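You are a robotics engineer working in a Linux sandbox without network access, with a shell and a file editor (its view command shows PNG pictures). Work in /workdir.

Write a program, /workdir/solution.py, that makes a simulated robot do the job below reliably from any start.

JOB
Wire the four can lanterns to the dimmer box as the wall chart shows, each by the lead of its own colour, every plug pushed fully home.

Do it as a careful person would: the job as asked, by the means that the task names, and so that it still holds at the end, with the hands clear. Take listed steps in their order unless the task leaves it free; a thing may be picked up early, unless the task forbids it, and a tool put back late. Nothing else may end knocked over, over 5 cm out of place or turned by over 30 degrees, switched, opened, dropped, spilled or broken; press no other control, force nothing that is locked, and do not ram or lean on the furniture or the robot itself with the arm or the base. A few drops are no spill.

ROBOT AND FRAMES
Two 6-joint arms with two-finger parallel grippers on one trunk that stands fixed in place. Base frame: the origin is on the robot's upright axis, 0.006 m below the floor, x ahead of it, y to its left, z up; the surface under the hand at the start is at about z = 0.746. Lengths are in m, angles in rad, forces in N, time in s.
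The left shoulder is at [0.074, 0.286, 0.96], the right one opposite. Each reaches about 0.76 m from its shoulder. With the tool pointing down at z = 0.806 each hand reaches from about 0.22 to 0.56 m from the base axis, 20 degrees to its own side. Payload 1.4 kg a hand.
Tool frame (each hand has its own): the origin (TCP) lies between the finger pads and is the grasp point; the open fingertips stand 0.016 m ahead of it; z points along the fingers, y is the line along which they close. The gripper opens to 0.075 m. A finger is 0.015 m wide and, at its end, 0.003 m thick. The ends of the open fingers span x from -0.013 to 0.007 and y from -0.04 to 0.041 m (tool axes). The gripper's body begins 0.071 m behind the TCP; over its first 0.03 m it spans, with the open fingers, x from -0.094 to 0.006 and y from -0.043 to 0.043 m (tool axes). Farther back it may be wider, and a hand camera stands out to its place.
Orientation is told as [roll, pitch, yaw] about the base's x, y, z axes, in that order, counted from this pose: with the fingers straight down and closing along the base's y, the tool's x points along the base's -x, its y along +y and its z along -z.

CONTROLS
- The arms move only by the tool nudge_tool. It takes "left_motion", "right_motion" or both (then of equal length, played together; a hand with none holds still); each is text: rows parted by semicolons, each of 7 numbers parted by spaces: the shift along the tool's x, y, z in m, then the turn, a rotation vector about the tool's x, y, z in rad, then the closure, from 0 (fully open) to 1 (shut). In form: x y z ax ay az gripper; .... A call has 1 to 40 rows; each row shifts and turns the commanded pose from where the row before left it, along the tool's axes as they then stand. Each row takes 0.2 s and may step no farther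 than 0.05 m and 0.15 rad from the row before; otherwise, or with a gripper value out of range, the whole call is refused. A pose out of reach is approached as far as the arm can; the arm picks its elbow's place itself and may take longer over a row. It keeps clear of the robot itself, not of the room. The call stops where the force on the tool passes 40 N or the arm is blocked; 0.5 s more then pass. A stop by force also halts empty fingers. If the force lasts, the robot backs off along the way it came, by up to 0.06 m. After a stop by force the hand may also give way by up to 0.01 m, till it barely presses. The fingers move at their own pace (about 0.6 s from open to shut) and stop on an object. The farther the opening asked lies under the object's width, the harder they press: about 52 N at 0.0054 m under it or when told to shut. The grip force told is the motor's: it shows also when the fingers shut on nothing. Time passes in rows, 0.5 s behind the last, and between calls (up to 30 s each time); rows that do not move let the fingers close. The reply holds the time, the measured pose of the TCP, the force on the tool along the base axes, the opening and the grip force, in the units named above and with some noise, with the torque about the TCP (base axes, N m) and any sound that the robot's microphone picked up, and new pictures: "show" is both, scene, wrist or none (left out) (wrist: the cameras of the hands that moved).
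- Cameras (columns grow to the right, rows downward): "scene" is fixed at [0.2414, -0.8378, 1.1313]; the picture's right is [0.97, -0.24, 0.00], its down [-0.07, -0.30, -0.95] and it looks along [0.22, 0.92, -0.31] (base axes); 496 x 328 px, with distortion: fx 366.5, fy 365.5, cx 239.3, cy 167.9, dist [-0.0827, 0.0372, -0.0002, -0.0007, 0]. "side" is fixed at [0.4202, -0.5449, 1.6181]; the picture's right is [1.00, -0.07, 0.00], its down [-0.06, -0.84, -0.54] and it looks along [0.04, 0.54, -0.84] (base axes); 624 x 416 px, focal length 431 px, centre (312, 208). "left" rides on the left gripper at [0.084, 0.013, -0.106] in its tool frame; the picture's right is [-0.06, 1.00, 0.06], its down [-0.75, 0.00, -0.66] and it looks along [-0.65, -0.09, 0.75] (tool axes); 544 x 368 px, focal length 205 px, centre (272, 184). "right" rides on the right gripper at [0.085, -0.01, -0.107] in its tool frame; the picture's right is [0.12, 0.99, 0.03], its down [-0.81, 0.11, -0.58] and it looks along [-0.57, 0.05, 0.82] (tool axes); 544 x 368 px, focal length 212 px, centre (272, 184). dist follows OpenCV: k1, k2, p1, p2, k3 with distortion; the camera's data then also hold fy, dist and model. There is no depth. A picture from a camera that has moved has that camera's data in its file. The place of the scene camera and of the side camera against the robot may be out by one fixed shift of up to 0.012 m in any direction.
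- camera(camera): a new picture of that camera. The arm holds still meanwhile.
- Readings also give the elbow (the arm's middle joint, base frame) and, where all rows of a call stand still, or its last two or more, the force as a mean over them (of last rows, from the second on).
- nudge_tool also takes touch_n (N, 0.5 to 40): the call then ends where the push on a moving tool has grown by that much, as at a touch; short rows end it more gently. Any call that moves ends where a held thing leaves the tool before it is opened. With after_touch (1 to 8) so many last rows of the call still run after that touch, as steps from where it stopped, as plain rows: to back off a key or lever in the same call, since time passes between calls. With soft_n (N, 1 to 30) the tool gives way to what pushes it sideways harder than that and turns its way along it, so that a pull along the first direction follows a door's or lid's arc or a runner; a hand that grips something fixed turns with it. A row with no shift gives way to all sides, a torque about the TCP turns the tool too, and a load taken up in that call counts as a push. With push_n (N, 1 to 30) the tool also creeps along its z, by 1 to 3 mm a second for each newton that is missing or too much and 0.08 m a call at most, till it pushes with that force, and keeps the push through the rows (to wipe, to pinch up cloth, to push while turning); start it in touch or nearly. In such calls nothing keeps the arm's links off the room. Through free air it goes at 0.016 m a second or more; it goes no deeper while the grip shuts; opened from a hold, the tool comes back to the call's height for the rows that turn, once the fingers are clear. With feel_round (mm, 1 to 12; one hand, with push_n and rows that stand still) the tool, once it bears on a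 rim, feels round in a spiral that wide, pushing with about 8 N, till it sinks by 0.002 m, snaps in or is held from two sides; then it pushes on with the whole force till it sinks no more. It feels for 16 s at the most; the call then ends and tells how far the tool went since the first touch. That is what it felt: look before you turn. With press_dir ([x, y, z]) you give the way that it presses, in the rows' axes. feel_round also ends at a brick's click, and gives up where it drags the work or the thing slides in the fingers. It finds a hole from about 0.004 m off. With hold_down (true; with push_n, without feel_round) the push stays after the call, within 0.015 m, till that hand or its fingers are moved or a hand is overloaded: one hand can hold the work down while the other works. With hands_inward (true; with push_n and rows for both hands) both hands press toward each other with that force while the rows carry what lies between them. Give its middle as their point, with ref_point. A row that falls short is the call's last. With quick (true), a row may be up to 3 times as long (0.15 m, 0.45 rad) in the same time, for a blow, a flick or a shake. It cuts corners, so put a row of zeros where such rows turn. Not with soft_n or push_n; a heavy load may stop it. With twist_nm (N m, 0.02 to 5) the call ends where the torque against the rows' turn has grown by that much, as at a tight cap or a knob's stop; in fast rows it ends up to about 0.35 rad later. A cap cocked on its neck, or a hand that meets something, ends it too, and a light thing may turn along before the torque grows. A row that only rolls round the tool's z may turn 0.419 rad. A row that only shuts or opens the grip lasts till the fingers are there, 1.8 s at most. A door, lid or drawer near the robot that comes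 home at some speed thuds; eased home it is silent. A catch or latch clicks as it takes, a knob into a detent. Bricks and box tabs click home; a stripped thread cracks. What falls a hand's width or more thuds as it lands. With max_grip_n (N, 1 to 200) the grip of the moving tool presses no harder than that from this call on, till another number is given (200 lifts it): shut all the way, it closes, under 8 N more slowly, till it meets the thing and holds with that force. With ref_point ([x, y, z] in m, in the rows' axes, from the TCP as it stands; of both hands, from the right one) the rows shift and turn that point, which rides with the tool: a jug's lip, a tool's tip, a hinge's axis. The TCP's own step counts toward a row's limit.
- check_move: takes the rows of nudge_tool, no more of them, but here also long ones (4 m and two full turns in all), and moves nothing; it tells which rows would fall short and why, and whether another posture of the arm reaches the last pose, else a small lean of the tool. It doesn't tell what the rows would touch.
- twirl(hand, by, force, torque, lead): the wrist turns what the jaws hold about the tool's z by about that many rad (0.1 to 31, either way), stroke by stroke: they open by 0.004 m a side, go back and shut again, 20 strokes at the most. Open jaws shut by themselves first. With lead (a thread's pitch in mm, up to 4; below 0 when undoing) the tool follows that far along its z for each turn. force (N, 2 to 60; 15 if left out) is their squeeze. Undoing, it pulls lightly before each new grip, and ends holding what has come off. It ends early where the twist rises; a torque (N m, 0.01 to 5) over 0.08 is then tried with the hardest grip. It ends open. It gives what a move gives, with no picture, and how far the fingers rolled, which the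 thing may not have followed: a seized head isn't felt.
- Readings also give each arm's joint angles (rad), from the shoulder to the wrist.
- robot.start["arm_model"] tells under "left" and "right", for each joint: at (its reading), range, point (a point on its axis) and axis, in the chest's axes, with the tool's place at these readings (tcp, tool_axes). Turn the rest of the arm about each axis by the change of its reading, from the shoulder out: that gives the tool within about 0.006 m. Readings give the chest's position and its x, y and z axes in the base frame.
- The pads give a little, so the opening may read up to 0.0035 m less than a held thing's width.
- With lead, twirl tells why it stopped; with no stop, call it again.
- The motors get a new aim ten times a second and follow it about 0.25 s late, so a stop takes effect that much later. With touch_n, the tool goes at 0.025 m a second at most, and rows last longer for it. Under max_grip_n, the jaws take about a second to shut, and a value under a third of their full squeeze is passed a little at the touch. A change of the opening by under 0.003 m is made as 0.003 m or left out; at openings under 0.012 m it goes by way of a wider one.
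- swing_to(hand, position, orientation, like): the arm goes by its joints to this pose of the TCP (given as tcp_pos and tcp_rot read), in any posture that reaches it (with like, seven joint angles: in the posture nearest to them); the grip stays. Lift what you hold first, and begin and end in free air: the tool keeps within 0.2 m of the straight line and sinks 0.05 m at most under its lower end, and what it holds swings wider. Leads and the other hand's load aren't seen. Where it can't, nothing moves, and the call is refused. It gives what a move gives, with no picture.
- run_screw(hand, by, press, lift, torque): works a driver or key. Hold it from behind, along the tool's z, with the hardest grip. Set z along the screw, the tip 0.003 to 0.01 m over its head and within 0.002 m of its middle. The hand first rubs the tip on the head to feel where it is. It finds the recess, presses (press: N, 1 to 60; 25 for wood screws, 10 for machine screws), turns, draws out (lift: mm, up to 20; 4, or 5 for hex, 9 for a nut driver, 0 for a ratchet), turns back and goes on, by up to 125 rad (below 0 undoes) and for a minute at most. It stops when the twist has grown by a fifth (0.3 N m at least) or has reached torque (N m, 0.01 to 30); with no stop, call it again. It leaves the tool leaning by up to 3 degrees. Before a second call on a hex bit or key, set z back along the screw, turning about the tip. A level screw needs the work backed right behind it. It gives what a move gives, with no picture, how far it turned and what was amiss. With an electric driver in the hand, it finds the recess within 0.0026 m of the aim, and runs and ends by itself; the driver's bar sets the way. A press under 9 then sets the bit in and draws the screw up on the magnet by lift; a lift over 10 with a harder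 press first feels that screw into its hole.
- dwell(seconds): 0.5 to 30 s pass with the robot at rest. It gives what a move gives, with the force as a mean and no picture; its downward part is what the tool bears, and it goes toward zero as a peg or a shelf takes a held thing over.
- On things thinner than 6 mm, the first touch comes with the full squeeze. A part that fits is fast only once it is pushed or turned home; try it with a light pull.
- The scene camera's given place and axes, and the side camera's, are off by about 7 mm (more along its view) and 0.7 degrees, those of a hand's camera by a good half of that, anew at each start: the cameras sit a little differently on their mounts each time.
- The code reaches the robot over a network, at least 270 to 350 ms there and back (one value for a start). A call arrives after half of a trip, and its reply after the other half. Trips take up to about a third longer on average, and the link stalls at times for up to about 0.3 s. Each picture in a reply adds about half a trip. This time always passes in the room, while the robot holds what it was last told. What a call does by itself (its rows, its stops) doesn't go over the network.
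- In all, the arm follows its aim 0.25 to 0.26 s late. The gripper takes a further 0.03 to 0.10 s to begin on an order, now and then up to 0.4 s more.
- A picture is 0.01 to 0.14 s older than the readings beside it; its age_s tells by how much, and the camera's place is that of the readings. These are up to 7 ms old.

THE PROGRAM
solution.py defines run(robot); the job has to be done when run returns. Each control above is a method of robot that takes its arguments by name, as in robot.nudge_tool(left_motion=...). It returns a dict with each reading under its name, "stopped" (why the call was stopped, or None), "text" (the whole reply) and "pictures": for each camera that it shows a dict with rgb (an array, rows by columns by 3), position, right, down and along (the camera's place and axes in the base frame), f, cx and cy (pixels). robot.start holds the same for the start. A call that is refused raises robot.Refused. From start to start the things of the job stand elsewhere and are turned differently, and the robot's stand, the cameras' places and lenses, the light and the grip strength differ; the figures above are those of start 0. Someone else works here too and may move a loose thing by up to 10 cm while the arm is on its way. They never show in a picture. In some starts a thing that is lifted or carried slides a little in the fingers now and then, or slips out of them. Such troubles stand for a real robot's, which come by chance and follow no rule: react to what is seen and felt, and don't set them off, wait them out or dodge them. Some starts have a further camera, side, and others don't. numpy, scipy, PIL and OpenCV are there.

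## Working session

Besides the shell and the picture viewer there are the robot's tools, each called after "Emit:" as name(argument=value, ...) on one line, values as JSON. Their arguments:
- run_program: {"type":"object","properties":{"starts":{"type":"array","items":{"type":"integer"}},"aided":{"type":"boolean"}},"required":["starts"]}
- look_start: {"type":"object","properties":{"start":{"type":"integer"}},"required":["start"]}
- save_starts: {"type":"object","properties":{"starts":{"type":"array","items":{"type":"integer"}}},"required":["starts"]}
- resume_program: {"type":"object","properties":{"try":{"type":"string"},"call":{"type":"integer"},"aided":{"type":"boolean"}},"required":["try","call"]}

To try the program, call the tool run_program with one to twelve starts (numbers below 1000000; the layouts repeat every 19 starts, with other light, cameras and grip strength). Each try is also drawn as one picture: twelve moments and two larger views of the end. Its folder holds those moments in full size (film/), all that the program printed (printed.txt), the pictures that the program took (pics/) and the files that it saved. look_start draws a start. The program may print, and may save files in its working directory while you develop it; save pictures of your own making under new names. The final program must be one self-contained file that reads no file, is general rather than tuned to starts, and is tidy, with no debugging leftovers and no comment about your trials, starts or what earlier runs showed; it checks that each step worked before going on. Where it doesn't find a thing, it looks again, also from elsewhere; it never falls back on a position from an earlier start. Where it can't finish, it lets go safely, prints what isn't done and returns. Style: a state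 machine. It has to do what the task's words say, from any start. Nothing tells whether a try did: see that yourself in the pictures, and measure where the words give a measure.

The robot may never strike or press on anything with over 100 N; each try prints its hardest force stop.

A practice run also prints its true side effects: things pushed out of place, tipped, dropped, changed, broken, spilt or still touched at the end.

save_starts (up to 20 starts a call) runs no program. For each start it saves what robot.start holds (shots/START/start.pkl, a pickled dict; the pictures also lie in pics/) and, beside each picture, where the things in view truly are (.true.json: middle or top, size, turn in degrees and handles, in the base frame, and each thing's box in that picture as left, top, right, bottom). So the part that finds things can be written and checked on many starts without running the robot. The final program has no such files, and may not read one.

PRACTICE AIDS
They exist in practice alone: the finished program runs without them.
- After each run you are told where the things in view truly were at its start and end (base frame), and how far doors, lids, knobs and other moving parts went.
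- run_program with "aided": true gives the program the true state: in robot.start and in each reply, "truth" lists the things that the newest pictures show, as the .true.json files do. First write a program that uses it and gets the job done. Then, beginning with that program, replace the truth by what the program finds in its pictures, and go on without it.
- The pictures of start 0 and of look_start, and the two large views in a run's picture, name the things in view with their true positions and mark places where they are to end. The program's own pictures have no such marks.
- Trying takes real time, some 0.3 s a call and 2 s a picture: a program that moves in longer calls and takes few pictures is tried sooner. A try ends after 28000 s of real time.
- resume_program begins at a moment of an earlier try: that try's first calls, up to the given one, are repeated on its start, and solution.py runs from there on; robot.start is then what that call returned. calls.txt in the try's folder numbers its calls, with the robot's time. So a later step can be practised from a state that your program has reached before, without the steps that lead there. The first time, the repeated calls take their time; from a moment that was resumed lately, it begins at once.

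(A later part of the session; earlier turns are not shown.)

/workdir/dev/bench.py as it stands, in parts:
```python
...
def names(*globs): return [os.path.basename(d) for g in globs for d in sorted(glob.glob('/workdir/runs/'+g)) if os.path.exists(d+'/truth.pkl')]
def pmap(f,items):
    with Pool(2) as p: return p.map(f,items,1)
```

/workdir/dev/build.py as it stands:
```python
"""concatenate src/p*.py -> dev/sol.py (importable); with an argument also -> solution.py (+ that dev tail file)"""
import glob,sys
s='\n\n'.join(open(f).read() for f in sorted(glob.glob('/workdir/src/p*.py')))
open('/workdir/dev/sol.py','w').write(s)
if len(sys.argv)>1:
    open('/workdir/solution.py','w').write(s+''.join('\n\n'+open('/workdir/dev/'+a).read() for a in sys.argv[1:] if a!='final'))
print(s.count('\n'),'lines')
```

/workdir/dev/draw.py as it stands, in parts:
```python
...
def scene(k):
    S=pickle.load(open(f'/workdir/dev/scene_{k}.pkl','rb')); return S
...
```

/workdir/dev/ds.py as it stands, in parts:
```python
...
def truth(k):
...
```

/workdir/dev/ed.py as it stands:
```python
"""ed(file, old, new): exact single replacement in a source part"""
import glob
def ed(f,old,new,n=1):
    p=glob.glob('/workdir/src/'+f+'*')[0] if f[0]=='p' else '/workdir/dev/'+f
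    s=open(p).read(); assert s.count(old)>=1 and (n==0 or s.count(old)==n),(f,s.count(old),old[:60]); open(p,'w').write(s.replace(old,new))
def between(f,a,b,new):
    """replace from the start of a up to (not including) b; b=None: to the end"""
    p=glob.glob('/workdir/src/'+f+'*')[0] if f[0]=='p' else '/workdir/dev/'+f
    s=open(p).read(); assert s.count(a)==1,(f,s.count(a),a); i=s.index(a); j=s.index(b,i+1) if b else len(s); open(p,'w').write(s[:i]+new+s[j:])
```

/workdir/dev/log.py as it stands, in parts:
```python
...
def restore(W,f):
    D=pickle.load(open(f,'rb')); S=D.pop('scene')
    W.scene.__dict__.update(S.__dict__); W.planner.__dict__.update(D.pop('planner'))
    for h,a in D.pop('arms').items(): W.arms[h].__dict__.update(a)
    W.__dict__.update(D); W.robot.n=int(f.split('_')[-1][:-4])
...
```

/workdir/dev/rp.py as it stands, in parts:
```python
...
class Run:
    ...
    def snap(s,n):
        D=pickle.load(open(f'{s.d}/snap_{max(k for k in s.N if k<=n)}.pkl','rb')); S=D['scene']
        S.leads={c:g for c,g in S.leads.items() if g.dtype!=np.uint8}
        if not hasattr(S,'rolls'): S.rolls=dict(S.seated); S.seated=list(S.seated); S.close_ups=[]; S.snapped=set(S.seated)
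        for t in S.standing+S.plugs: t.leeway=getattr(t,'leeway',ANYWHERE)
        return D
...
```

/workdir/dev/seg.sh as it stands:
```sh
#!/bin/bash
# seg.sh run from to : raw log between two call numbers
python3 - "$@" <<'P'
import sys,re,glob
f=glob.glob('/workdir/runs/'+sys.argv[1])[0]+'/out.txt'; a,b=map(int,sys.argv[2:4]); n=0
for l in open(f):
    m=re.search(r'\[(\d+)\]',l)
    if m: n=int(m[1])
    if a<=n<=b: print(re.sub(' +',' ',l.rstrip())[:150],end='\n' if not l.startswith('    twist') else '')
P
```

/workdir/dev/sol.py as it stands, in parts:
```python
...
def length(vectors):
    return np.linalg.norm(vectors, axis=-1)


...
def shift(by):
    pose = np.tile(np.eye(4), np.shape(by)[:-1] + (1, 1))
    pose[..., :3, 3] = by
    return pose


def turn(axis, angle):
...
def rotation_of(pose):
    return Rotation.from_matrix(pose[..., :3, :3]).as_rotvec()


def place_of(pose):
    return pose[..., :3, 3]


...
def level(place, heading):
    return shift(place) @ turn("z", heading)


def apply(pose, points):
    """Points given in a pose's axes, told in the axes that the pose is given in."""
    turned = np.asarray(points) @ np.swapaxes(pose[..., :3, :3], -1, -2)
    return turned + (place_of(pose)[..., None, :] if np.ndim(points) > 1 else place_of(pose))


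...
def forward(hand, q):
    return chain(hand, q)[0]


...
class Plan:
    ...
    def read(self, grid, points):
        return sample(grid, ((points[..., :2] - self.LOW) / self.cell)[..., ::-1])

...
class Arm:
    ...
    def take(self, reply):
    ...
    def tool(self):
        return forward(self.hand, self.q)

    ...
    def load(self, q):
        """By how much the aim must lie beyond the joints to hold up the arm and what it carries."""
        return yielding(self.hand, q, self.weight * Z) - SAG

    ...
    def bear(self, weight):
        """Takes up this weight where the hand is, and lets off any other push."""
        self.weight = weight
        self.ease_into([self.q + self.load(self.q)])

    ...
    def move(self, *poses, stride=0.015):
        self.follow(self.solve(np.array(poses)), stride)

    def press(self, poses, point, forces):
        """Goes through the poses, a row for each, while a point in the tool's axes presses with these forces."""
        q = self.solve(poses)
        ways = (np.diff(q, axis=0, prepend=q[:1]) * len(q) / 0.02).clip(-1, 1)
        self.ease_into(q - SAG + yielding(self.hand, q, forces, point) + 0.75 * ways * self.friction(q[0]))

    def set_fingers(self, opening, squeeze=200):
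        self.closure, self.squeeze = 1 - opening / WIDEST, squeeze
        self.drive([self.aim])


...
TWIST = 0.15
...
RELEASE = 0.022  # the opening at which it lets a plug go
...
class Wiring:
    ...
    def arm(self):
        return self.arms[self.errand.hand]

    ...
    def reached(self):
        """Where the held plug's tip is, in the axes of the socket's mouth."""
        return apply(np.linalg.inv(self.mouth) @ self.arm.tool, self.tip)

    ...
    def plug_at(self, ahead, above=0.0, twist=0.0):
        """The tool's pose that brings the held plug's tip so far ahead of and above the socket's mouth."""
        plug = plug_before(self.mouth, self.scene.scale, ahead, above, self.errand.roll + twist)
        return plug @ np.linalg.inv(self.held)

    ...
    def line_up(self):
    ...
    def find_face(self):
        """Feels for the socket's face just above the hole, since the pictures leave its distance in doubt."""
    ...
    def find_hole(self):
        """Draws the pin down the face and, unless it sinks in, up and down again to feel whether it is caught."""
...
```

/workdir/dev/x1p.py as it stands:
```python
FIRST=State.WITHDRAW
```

```bash
cd /workdir/dev; cat > t_rise.py <<'P'
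from bench import *
import sys
def one(name):
    R=Run(name); txt=open(R.d+'/out.txt').read(); o={}
    T=pickle.load(open(R.d+'/truth.pkl','rb'))
    for m in re.finditer(r'shut \[(\d+)\] \[ *(\S+)\] w (\S+)\n    held \[(\d+)\] (\S+) (\S+)',txt):
        n=int(m[1]); S=R.snap(n)['scene']; mv=[x for x in R.mv if x[1]==n][-1]; h=mv[0]
        z=lambda q:(apply(forward(h,q+S.offsets[h]),.012*Z)[2]-S.table)*1000
        o.setdefault(h[0],[]).append((float(m[5]),z(mv[4]),mv[7][2],float(m[3])*1000/S.scale))
    return ' '.join(f'{name[-3:]}{h} {np.median(v,0).round(1).tolist()}' for h,v in o.items() if len(v)>2)
if __name__=='__main__': print(' | '.join(pmap(one,names(*sys.argv[1:]))))
P
python3 t_rise.py '05[25]_*' '061*'
```

```text
570r [-0.2, 6.8, 5.0, 11.0] | 571l [-0.9, 7.7, 6.2, 10.9] 571r [-1.2, 10.8, 4.1, 10.9] | 572l [-0.5, 6.7, 6.7, 11.0] | 573r [-1.6, 6.4, 8.7, 11.0] | 574r [-1.2, 5.9, 4.7, 11.1] | 576r [-0.2, 6.3, 5.7, 11.0] | 577r [-1.2, 10.3, 8.8, 11.0] 577l [1.0, 6.4, 5.0, 11.0] | 578r [-0.9, 7.9, 4.5, 10.8] | 580r [-0.8, 8.0, 5.9, 10.9] 580l [-0.6, 6.0, 5.1, 11.1] | 581l [-0.8, 5.9, 7.6, 11.0] | 582r [-0.6, 7.5, 5.7, 11.2] 582l [-0.8, 5.7, 5.0, 11.0] | 588r [-0.4, 6.2, 6.4, 11.0] | 762l [0.8, 6.6, 6.3, 10.9] | 763r [-1.0, 8.2, 6.4, 10.8] | 764r [-0.1, 3.6, 5.4, 11.3] | 765r [-0.8, 5.9, 5.8, 10.9] 765l [-0.6, 5.7, 6.4, 11.1] | 766r [-0.8, 6.4, 5.4, 11.0] | 767r [-0.8, 5.9, 5.9, 10.9] 767l [-1.0, 6.6, 5.1, 11.1] | 768r [-0.8, 7.6, 5.4, 10.9] | 770r [-1.2, 8.3, 6.4, 10.9] 770l [-0.6, 6.8, 6.0, 10.9] | 772r [-0.5, 8.1, 5.5, 11.1] | 775r [-0.8, 6.0, 6.6, 11.0] | 776r [-0.4, 7.5, 4.3, 10.9] 776l [-0.9, 9.0, 5.3, 10.9] | 778r [-0.9, 6.5, 5.9, 10.9] | 950r [-0.1, 6.3, 6.6, 10.9] | 951r [-0.8, 6.7, 4.7, 11.0] 951l [-0.9, 8.3, 5.2, 11.0] | 953r [-1.3, 7.7, 6.8, 10.9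] | 954r [-0.6, 6.7, 5.4, 11.1] | 955r [-2.0, 9.8, 6.9, 11.0] | 959r [-0.7, 9.7, 6.1, 11.0] 959l [-0.1, 7.2, 4.4, 11.0] | 961l [-0.6, 5.9, 5.8, 10.8] | 962r [-0.8, 7.2, 7.3, 11.0] | 963r [-0.6, 8.6, 5.0, 11.1] 963l [-0.4, 9.7, 4.8, 11.0] | 964r [-0.6, 6.5, 7.1, 11.2] | 967r [-1.0, 6.1, 7.0, 11.0] | 968r [-1.0, 6.1, 5.8, 11.1]
```

```bash
cd /workdir/dev; cat > x8.py <<'P'
def x_twist(W,f,yaw=0,pitch=0,tw=TWIST,y0=0,p0=0):
    b=W.reached(); k=np.arange(19)
    poses=shift(W.mouth[:3,1:3]@b[1:])@W.plug_at(b[0],0,tw*np.sin(k*np.pi/3))
    M=W.mouth@shift(b-.003*X); env=np.minimum(1,np.minimum(k,18-k)/2)
    poses=M@turn('z',y0+env*yaw*np.sin(k*np.pi/2.25))@turn('y',p0+env*pitch*np.cos(k*np.pi/2.25))@np.linalg.inv(M)@poses
    W.arm.press(poses,W.tip,np.tile(f,(19,1))@[W.mouth[:3,0],-Z])
    print(f,yaw,pitch,tw,y0,p0,'d',(W.reached()-b)*1000,'rot',np.degrees(rotation_of(np.linalg.inv(W.mouth)@W.arm.tool@W.held)),true(W),'SNAP'*W.arm.snapped,file=LOG)
def true(W):
    T=W.robot.camera(camera=W.arm.hand)['truth']; s=W.errand.socket; sc=W.scene.scale
    H=[t for t in T if t['name'].startswith('dimmer' if s.on_box else s.colour+' can')][0]
    M=level((*H['centre'][:2],H['centre'][2]+(0 if s.on_box else -.045*sc)),np.radians(H['yaw']+90))@shift(np.array((-.048,(2.5-W.scene.chart[s.colour])*.03655,0) if s.on_box else (-.041,0,0))*sc)
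    p=min([t for t in T if t['name']==s.colour+' plug'],key=lambda t:length(t['centre']-place_of(M)))
    return f"true {apply(np.linalg.inv(M),p['centre'])*1000+(22.8*sc,0,0)} tilt {p['tilt']} H {H['centre'][:2]} {H['yaw']}"
def body(W):
    global LOG; LOG=open('x.txt','w',buffering=1)
    restore(W,'/workdir/runs/061_start955/snap_407.pkl')
    for a in W.arms.values(): a.take(W.robot.start)
    W.line_up(); W.find_face(); print(W.find_hole(),true(W),file=LOG)
    for f,k in SEQ:
        x_twist(W,f,**k)
        if W.arm.snapped: break
P
echo "SEQ=[(f,dict(yaw=.045,pitch=.045)) for f in ((6,7),(8,7.5),(10,8.5),(10,8.5),(12,9.5))]" > x1p.py; cd ..; python3 dev/build.py log.py x8.py x1p.py
```

```text
2310 lines
```

Emit:
resume_program(try="061_start955", call=407, aided=true)

```text
start 955: the program ran to its end; ended at 1175 s after 26 calls; force stops 0; side effects: dimmer is still touched; green lead a is still touched; picture: runs/062_start955/film.png
truly, at the start (base frame, m): green lead middle [0.233, -0.012, 0.749]; green plug middle [0.251, 0.195, 0.753], turned -71.0 degrees; green plug middle [0.263, -0.228, 0.753], turned 82.0 degrees; red lead middle [0.336, -0.114, 0.749]; red plug middle [0.292, 0.093, 0.753], turned -71.0 degrees; red plug middle [0.325, -0.324, 0.753], turned -124.0 degrees; blue lead middle [0.465, 0.033, 0.749]; blue plug middle [0.449, 0.262, 0.753], turned 95.0 degrees; blue plug middle [0.48, -0.196, 0.753], turned 89.0 degrees; yellow lead middle [0.402, -0.2, 0.749]; yellow plug middle [0.412, 0.011, 0.753], turned 177.0 degrees; yellow plug middle [0.503, -0.386, 0.753], turned 51.0 degrees; yellow can lantern middle [0.472, 0.16, 0.831], turned -85.0 degrees; dimmer box middle [0.514, -0.042, 0.785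], turned -86.0 degrees; blue can lantern middle [0.521, -0.285, 0.829], turned -32.0 degrees; red can lantern middle [0.613, 0.106, 0.829], turned -47.0 degrees
truly, at the end (base frame, m): green lead middle [0.292, -0.061, 0.755]; green plug middle [0.468, 0.01, 0.784], turned 11.0 degrees; green plug middle [0.264, -0.241, 0.753], turned -147.0 degrees; red lead middle [0.336, -0.114, 0.749]; red plug middle [0.292, 0.094, 0.753], turned 115.0 degrees; red plug middle [0.324, -0.327, 0.753], turned -125.0 degrees; blue lead middle [0.464, 0.033, 0.749]; blue plug middle [0.449, 0.262, 0.753], turned -108.0 degrees; blue plug middle [0.48, -0.196, 0.753], turned -112.0 degrees; yellow lead middle [0.38, 0.023, 0.762]; yellow plug middle [0.485, 0.153, 0.784], turned -8.0 degrees; yellow plug middle [0.479, -0.096, 0.784], turned 124.0 degrees; dimmer box middle [0.538, -0.039, 0.785], turned -87.0 degrees; yellow can lantern middle [0.539, 0.163, 0.829], turned -79.0 degrees; red can lantern middle [0.617, 0.238, 0.829], turned -93.0 degrees; green can lantern middle [0.666, -0.216, 0.829], turned -98.0 degrees
seated 2 errands 10 setbacks 0
```

```bash
cd /workdir; cat runs/062*/x.txt; tail -3 runs/062*/out.txt
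```

```text
State.PUSH_HOME true [ 3.9  0.4 -1. ] tilt 91 H [0.531, -0.041] -83.0
(6, 7) 0.045 0.045 0.15 0 0 d [ 0.  -0.5 -0.6] rot [-0.5  0.3  0.2] true [ 3.9  0.4 -1. ] tilt 91 H [0.531, -0.041] -83.0 
(8, 7.5) 0.045 0.045 0.15 0 0 d [ 0.5 -0.   0.2] rot [-0.6 -0.1 -0.1] true [ 3.9  0.4 -1. ] tilt 91 H [0.531, -0.041] -83.0 
(10, 8.5) 0.045 0.045 0.15 0 0 d [3.6 1.7 0.2] rot [ 0.6 -0.7 -0.3] true [ 3.1 -1.  -1. ] tilt 92 H [0.533, -0.04] -85.0 
(10, 8.5) 0.045 0.045 0.15 0 0 d [ 3.   0.9 -0.1] rot [ 0.3 -0.6 -0.4] true [ 3.3 -0.2 -1. ] tilt 92 H [0.535, -0.04] -86.0 
(12, 9.5) 0.045 0.045 0.15 0 0 d [4.2 0.9 0.1] rot [ 0.5 -0.9 -0.2] true [ 2.4 -1.4 -1. ] tilt 92 H [0.538, -0.039] -87.0 
    tip [421] [3.3 0.4 0. ] 
    twist [4.5 3.5] d [ 0.9 -0.5  0.4] F [-0.3  3.9  2.9]
    tip [422] [ 4.2 -0.   0.5] 
```

```bash
cd /workdir/dev; echo "SEQ=[((8,7.5),dict(tw=.15))]+[(f,dict(tw=.3)) for f in ((8,7.5),(8,7.5),(8,7.5),(9,9.5),(9,9.5),(10,12),(10,12))]" > x1p.py; cd ..; python3 dev/build.py log.py x8.py x1p.py
```

```text
2310 lines
```

Emit:
resume_program(try="061_start955", call=407, aided=true)

```text
start 955: the program ran to its end; ended at 1204 s after 32 calls; force stops 0; side effects: dimmer is still touched; green lead a is still touched; picture: runs/063_start955/film.png
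truly, at the start (base frame, m): green lead middle [0.233, -0.012, 0.749]; green plug middle [0.251, 0.195, 0.753], turned -71.0 degrees; green plug middle [0.263, -0.228, 0.753], turned 82.0 degrees; red lead middle [0.336, -0.114, 0.749]; red plug middle [0.292, 0.093, 0.753], turned -71.0 degrees; red plug middle [0.325, -0.324, 0.753], turned -124.0 degrees; blue lead middle [0.465, 0.033, 0.749]; blue plug middle [0.449, 0.262, 0.753], turned 95.0 degrees; blue plug middle [0.48, -0.196, 0.753], turned 89.0 degrees; yellow lead middle [0.402, -0.2, 0.749]; yellow plug middle [0.412, 0.011, 0.753], turned 177.0 degrees; yellow plug middle [0.503, -0.386, 0.753], turned 51.0 degrees; yellow can lantern middle [0.472, 0.16, 0.831], turned -85.0 degrees; dimmer box middle [0.514, -0.042, 0.785], turned -86.0 degrees; blue can lantern middle [0.521, -0.285, 0.829], turned -32.0 degrees; red can lantern middle [0.613, 0.106, 0.829], turned -47.0 degrees
truly, at the end (base frame, m): green lead middle [0.286, -0.061, 0.754]; green plug middle [0.459, 0.005, 0.783], turned -4.0 degrees; green plug middle [0.264, -0.24, 0.753], turned -114.0 degrees; red lead middle [0.336, -0.114, 0.749]; red plug middle [0.292, 0.094, 0.753], turned 114.0 degrees; red plug middle [0.324, -0.327, 0.753], turned -125.0 degrees; blue lead middle [0.464, 0.033, 0.749]; blue plug middle [0.449, 0.262, 0.753], turned -108.0 degrees; blue plug middle [0.48, -0.196, 0.753], turned -112.0 degrees; yellow lead middle [0.38, 0.021, 0.763]; yellow plug middle [0.485, 0.153, 0.784], turned -8.0 degrees; yellow plug middle [0.476, -0.101, 0.784], turned 126.0 degrees; dimmer box middle [0.531, -0.041, 0.785], turned -84.0 degrees; yellow can lantern middle [0.539, 0.163, 0.829], turned -79.0 degrees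; red can lantern middle [0.617, 0.238, 0.829], turned -93.0 degrees; green can lantern middle [0.666, -0.216, 0.829], turned -98.0 degrees
seated 2 errands 10 setbacks 0
```

```bash
cd /workdir; cat runs/063*/x.txt; tail -1 runs/063*/out.txt
```

```text
State.PUSH_HOME true [3.  0.3 0. ] tilt 90 H [0.531, -0.041] -84.0
(8, 7.5) 0 0 0.15 0 0 d [ 0.3 -0.6 -0.3] rot [-0.7  0.  -0.1] true [3.  0.3 0. ] tilt 90 H [0.531, -0.041] -84.0 
(8, 7.5) 0 0 0.3 0 0 d [-0.   0.1  0.1] rot [-0.4 -0.6 -0.1] true [ 3.   0.3 -1. ] tilt 91 H [0.531, -0.041] -84.0 
(8, 7.5) 0 0 0.3 0 0 d [ 0.  -0.  -0.1] rot [-0.5 -0.2  0.2] true [ 2.9 -0.7 -1. ] tilt 90 H [0.531, -0.041] -84.0 
(8, 7.5) 0 0 0.3 0 0 d [-0.   0.   0.1] rot [-0.7 -0.5 -0.3] true [ 3.   0.3 -1. ] tilt 91 H [0.531, -0.041] -84.0 
(9, 9.5) 0 0 0.3 0 0 d [-0.  -0.2 -0.3] rot [-0.5 -0.2 -0.1] true [ 3.   0.3 -1. ] tilt 91 H [0.531, -0.041] -84.0 
(9, 9.5) 0 0 0.3 0 0 d [ 0.1 -0.1  0. ] rot [-0.3 -0.5 -0.1] true [ 3.   0.3 -1. ] tilt 91 H [0.531, -0.041] -84.0 
(10, 12) 0 0 0.3 0 0 d [-0.1 -0.4 -1. ] rot [-0.3 -0.2 -0.1] true [ 3.   0.3 -1. ] tilt 92 H [0.531, -0.041] -84.0 
(10, 12) 0 0 0.3 0 0 d [ 0.1  0.3 -0.9] rot [-0.7 -0.4  0. ] true [ 2.9 -0.7 -2. ] tilt 95 H [0.531, -0.041] -84.0 
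    tip [422] [4.7 0.7 0.7] 
```

```bash
cd /workdir/dev; python3 - <<'P'
from ed import *
ed('x8.py',"np.tile(f,(19,1))@[W.mouth[:3,0],-Z]","np.tile([*f,0][:3],(19,1))@[W.mouth[:3,0],-Z,W.mouth[:3,1]]")
P
echo "SEQ=[((8,7.5),{}),((7,3),{}),((6,0),{}),((7,4,3),{}),((7,4,-3),{}),((8,6),dict(y0=.05)),((8,6),dict(y0=-.05)),((8,6),dict(p0=.06)),((8,6),dict(p0=-.06))]" > x1p.py; cd ..; python3 dev/build.py log.py x8.py x1p.py
```

```text
2310 lines
```

Emit:
resume_program(try="061_start955", call=407, aided=true)

```text
start 955: the program ran to its end; ended at 1208 s after 34 calls; force stops 0; side effects: dimmer is still touched; green lead a is still touched; picture: runs/064_start955/film.png
truly, at the start (base frame, m): green lead middle [0.233, -0.012, 0.749]; green plug middle [0.251, 0.195, 0.753], turned -71.0 degrees; green plug middle [0.263, -0.228, 0.753], turned 82.0 degrees; red lead middle [0.336, -0.114, 0.749]; red plug middle [0.292, 0.093, 0.753], turned -71.0 degrees; red plug middle [0.325, -0.324, 0.753], turned -124.0 degrees; blue lead middle [0.465, 0.033, 0.749]; blue plug middle [0.449, 0.262, 0.753], turned 95.0 degrees; blue plug middle [0.48, -0.196, 0.753], turned 89.0 degrees; yellow lead middle [0.402, -0.2, 0.749]; yellow plug middle [0.412, 0.011, 0.753], turned 177.0 degrees; yellow plug middle [0.503, -0.386, 0.753], turned 51.0 degrees; yellow can lantern middle [0.472, 0.16, 0.831], turned -85.0 degrees; dimmer box middle [0.514, -0.042, 0.785], turned -86.0 degrees; blue can lantern middle [0.521, -0.285, 0.829], turned -32.0 degrees; red can lantern middle [0.613, 0.106, 0.829], turned -47.0 degrees
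truly, at the end (base frame, m): green lead middle [0.29, -0.06, 0.754]; green plug middle [0.464, 0.01, 0.783], turned 4.0 degrees; green plug middle [0.264, -0.24, 0.753], turned -116.0 degrees; red lead middle [0.336, -0.114, 0.749]; red plug middle [0.292, 0.094, 0.753], turned 114.0 degrees; red plug middle [0.324, -0.327, 0.753], turned -125.0 degrees; blue lead middle [0.464, 0.033, 0.749]; blue plug middle [0.449, 0.262, 0.753], turned -108.0 degrees; blue plug middle [0.48, -0.196, 0.753], turned -112.0 degrees; yellow lead middle [0.379, 0.023, 0.762]; yellow plug middle [0.485, 0.153, 0.784], turned -9.0 degrees; yellow plug middle [0.476, -0.097, 0.784], turned 123.0 degrees; dimmer box middle [0.535, -0.039, 0.785], turned -86.0 degrees; yellow can lantern middle [0.539, 0.163, 0.829], turned -79.0 degrees; red can lantern middle [0.617, 0.238, 0.829], turned -93.0 degrees; green can lantern middle [0.666, -0.216, 0.829], turned -98.0 degrees
seated 2 errands 10 setbacks 0
```

```bash
cd /workdir; cat runs/064*/x.txt; tail -1 runs/064*/out.txt
```

```text
State.PUSH_HOME true [ 3.9  0.4 -1. ] tilt 91 H [0.531, -0.041] -83.0
(8, 7.5) 0 0 0.15 0 0 d [ 0.2 -0.5 -0.5] rot [-0.8  0.1 -0.2] true [ 3.9  0.4 -1. ] tilt 91 H [0.531, -0.041] -83.0 
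(7, 3) 0 0 0.15 0 0 d [0.5 0.8 0.5] rot [-0.3 -0.4  0. ] true [ 3.   0.3 -1. ] tilt 91 H [0.531, -0.041] -84.0 
(6, 0) 0 0 0.15 0 0 d [4.4 3.5 0.9] rot [ 0.1 -0.9  0.1] true [ 2.3 -1.2 -1. ] tilt 92 H [0.534, -0.039] -86.0 
(7, 4, 3) 0 0 0.15 0 0 d [-0.   2.2 -1.1] rot [-0.2  0.3  0.5] true [ 2.3 -0.2 -1. ] tilt 90 H [0.535, -0.039] -86.0 
(7, 4, -3) 0 0 0.15 0 0 d [ 1.8 -3.2  0.5] rot [-0.8 -0.6 -0.8] true [ 2.3 -0.2 -1. ] tilt 91 H [0.535, -0.039] -86.0 
(8, 6) 0 0 0.15 0.05 0 d [-1.2  1.6 -0.4] rot [-0.4  0.2  3. ] true [ 2.3 -1.2 -1. ] tilt 91 H [0.535, -0.039] -86.0 
(8, 6) 0 0 0.15 -0.05 0 d [ 0.9 -1.3 -0. ] rot [-0.6 -0.  -2.8] true [ 2.4  0.8 -1. ] tilt 91 H [0.535, -0.039] -86.0 
(8, 6) 0 0 0.15 0 0.06 d [-0.8  0.4 -0.7] rot [-0.3  3.6  0.2] true [ 2.3 -0.2  1. ] tilt 87 H [0.535, -0.039] -86.0 
(8, 6) 0 0 0.15 0 -0.06 d [0.8 0.3 1.3] rot [ 0.2 -3.8  0.1] true [ 2.3 -0.2 -2. ] tilt 95 H [0.535, -0.039] -86.0 
    tip [422] [4.7 0.4 0.6] 
```

```bash
cd /workdir/dev; cat > x1p.py <<'P'
xt=x_twist
def x_twist(W,f,down=None,**k):
    if down is not None:
        a=W.arm; a.bear(0); T=a.tool; a.set_fingers(RELEASE); print('open',true(W),file=LOG)
        a.move(shift(.01*Z)@T,shift(-down*Z)@T,stride=.005); a.set_fingers(0); D=place_of(a.tool-T)
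        W.gripped=np.linalg.inv(shift(D)@T)@T@W.gripped; print('regrip',D@W.mouth[:3,:3]*1000,a.opening,true(W),file=LOG)
    xt(W,f,**k)
SEQ=[((8,7.5),{}),((8,7.5),dict(down=0.)),((8,7.5),{}),((8,7.5),dict(down=0.005)),((8,7.5),{}),((10,10),{}),((12,14),{}),((14,18),{})]
P
cd ..; python3 dev/build.py log.py x8.py x1p.py; bash dev/seg.sh 061_start955 218 232 | cut -c1-120
```

```text
2310 lines
 held [218] -2.2 -0.6 w 0.0108
 from [-6.3 -0.7 4.2]
[218] t572 r579 find_face
 sway 8 2.3 [ 1.3 -1. 3.9]
[220] t577 r587 find_hole
 sway 24 2.3 [ 2.7 -0.3 1. ]
 tip [221] [ 2.7 -0.3 1. ]
 twist [4.5 3.5] d [8.2 0.8 1.1] F [4.3 7.5 0.4] tip [222] [11. 0.5 2.2]
[222] t590 r612 push_home
 twist [6. 7.] d [10.1 -1.2 -0.5] F [3.6 7.7 1.9] tip [223] [21.1 -0.7 1.6]
 twist [8. 7.5] d [ 9.7 -2.7 -0.6] F [1.2 7.8 2. ] tip [224] [30.8 -3.4 1.1]
[224] t603 r639 let_go
[227] t608 r643 withdraw
```

Emit:
resume_program(try="061_start955", call=407, aided=true)

```text
start 955: the program ran to its end; ended at 1207 s after 44 calls; force stops 0; side effects: dimmer is still touched; green lead a is still touched; picture: runs/065_start955/film.png
truly, at the start (base frame, m): green lead middle [0.233, -0.012, 0.749]; green plug middle [0.251, 0.195, 0.753], turned -71.0 degrees; green plug middle [0.263, -0.228, 0.753], turned 82.0 degrees; red lead middle [0.336, -0.114, 0.749]; red plug middle [0.292, 0.093, 0.753], turned -71.0 degrees; red plug middle [0.325, -0.324, 0.753], turned -124.0 degrees; blue lead middle [0.465, 0.033, 0.749]; blue plug middle [0.449, 0.262, 0.753], turned 95.0 degrees; blue plug middle [0.48, -0.196, 0.753], turned 89.0 degrees; yellow lead middle [0.402, -0.2, 0.749]; yellow plug middle [0.412, 0.011, 0.753], turned 177.0 degrees; yellow plug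 middle [0.503, -0.386, 0.753], turned 51.0 degrees; yellow can lantern middle [0.472, 0.16, 0.831], turned -85.0 degrees; dimmer box middle [0.514, -0.042, 0.785], turned -86.0 degrees; blue can lantern middle [0.521, -0.285, 0.829], turned -32.0 degrees; red can lantern middle [0.613, 0.106, 0.829], turned -47.0 degrees
truly, at the end (base frame, m): green lead middle [0.287, -0.062, 0.754]; green plug middle [0.462, 0.005, 0.783], turned 4.0 degrees; green plug middle [0.264, -0.24, 0.753], turned -115.0 degrees; red lead middle [0.336, -0.114, 0.749]; red plug middle [0.292, 0.094, 0.753], turned 115.0 degrees; red plug middle [0.324, -0.327, 0.753], turned -125.0 degrees; blue lead middle [0.464, 0.033, 0.749]; blue plug middle [0.449, 0.262, 0.753], turned -108.0 degrees; blue plug middle [0.48, -0.196, 0.753], turned -112.0 degrees; yellow lead middle [0.381, 0.021, 0.763]; yellow plug middle [0.485, 0.153, 0.784], turned -9.0 degrees; yellow plug middle [0.477, -0.102, 0.784], turned 127.0 degrees; dimmer box middle [0.532, -0.041, 0.785], turned -83.0 degrees; yellow can lantern middle [0.539, 0.163, 0.829], turned -79.0 degrees; red can lantern middle [0.617, 0.238, 0.829], turned -93.0 degrees; green can lantern middle [0.666, -0.216, 0.829], turned -98.0 degrees
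seated 2 errands 10 setbacks 0
```

```bash
cd /workdir; cat runs/065*/x.txt; tail -1 runs/065*/out.txt
```

```text
State.PUSH_HOME true [3.  1.5 0. ] tilt 90 H [0.532, -0.041] -83.0
(8, 7.5) 0 0 0.15 0 0 d [ 0.4 -0.5 -0.3] rot [-0.7 -0.2 -0.1] true [3.  1.5 0. ] tilt 90 H [0.532, -0.041] -83.0 
open true [3.  1.5 0. ] tilt 90 H [0.532, -0.041] -83.0
regrip [-1.4 -0.9 -1.8] 0.011 true [ 2.9  0.6 -1. ] tilt 91 H [0.532, -0.041] -83.0
(8, 7.5) 0 0 0.15 0 0 d [ 2.2 -0.6  0.2] rot [-0.2 -0.7 -0.2] true [ 5.   1.3 -1. ] tilt 91 H [0.532, -0.041] -83.0 
(8, 7.5) 0 0 0.15 0 0 d [ 0.1  0.1 -0.1] rot [-0.1 -0.3 -0.1] true [ 5.   1.3 -1. ] tilt 91 H [0.532, -0.041] -83.0 
open true [ 5.   1.3 -1. ] tilt 91 H [0.532, -0.041] -83.0
regrip [-0.7 -0.5 -6.7] 0.011 true [ 4.9  0.3 -1. ] tilt 91 H [0.532, -0.041] -83.0
(8, 7.5) 0 0 0.15 0 0 d [ 1.7 -0.9 -1.1] rot [-0.2 -0.1 -0.1] true [ 5.   1.3 -2. ] tilt 93 H [0.532, -0.041] -83.0 
(8, 7.5) 0 0 0.15 0 0 d [-0.   0.1 -0. ] rot [-0.6 -0.4 -0.1] true [ 5.   1.3 -2. ] tilt 94 H [0.532, -0.041] -83.0 
(10, 10) 0 0 0.15 0 0 d [ 0.3 -0.4 -0.3] rot [-0.3 -0.2  0.1] true [ 5.   1.3 -2. ] tilt 94 H [0.532, -0.041] -83.0 
(12, 14) 0 0 0.15 0 0 d [-0.  -0.3 -0.7] rot [-0.6 -0.1  0.1] true [ 4.9  0.3 -2. ] tilt 94 H [0.532, -0.041] -83.0 
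(14, 18) 0 0 0.15 0 0 d [ 0.1 -1.1 -0.6] rot [-0.5 -0.3 -0. ] true [ 5.9  0.2 -2. ] tilt 95 H [0.532, -0.041] -83.0 
    tip [422] [5.  0.5 0.8] 
```

```bash
cd /workdir && cat dev/build.py && grep -n "MOST_ERRANDS\|MOST_SETBACKS\|regrips" -r src dev/log.py && ls src && wc -l src/*
```

```text
"""concatenate src/p*.py -> dev/sol.py (importable); with an argument also -> solution.py (+ that dev tail file)"""
import glob,sys
s='\n\n'.join(open(f).read() for f in sorted(glob.glob('/workdir/src/p*.py')))
open('/workdir/dev/sol.py','w').write(s)
if len(sys.argv)>1:
    open('/workdir/solution.py','w').write(s+''.join('\n\n'+open('/workdir/dev/'+a).read() for a in sys.argv[1:] if a!='final'))
print(s.count('\n'),'lines')
src/p6_planner.py:157:        self.failures, self.regrips, self.lanes, self.spans, self.havens = Counter(), Counter(), {}, {}, []
src/p6_planner.py:259:        return cheapest(one for one in errands if self.regrips[socket, one.hand] < 3)
src/p7_machine.py:20:MOST_ERRANDS, MOST_SETBACKS = 45, 25
src/p7_machine.py:72:                state = State.RECOVER if self.setbacks < MOST_SETBACKS + 5 else State.FINISH
src/p7_machine.py:281:        if not scene.undone or self.errands >= MOST_ERRANDS or self.setbacks >= MOST_SETBACKS:
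src/p7_machine.py:350:        self.planner.regrips[socket, errand.hand] += 1
src/p7_machine.py:478:            return State.FINISH if self.setbacks >= MOST_SETBACKS else State.LOOK if scene.chart else State.SURVEY
dev/log.py:71:MOST_SETBACKS=9; MOST_ERRANDS=26
p0_head.py
p1_geometry.py
p2_vision.py
p3_things.py
p4_scene.py
p5_arm.py
p6_planner.py
p7_machine.py
    28 src/p0_head.py
   157 src/p1_geometry.py
   251 src/p2_vision.py
   255 src/p3_things.py
   527 src/p4_scene.py
   131 src/p5_arm.py
   443 src/p6_planner.py
   504 src/p7_machine.py
  2296 total
```

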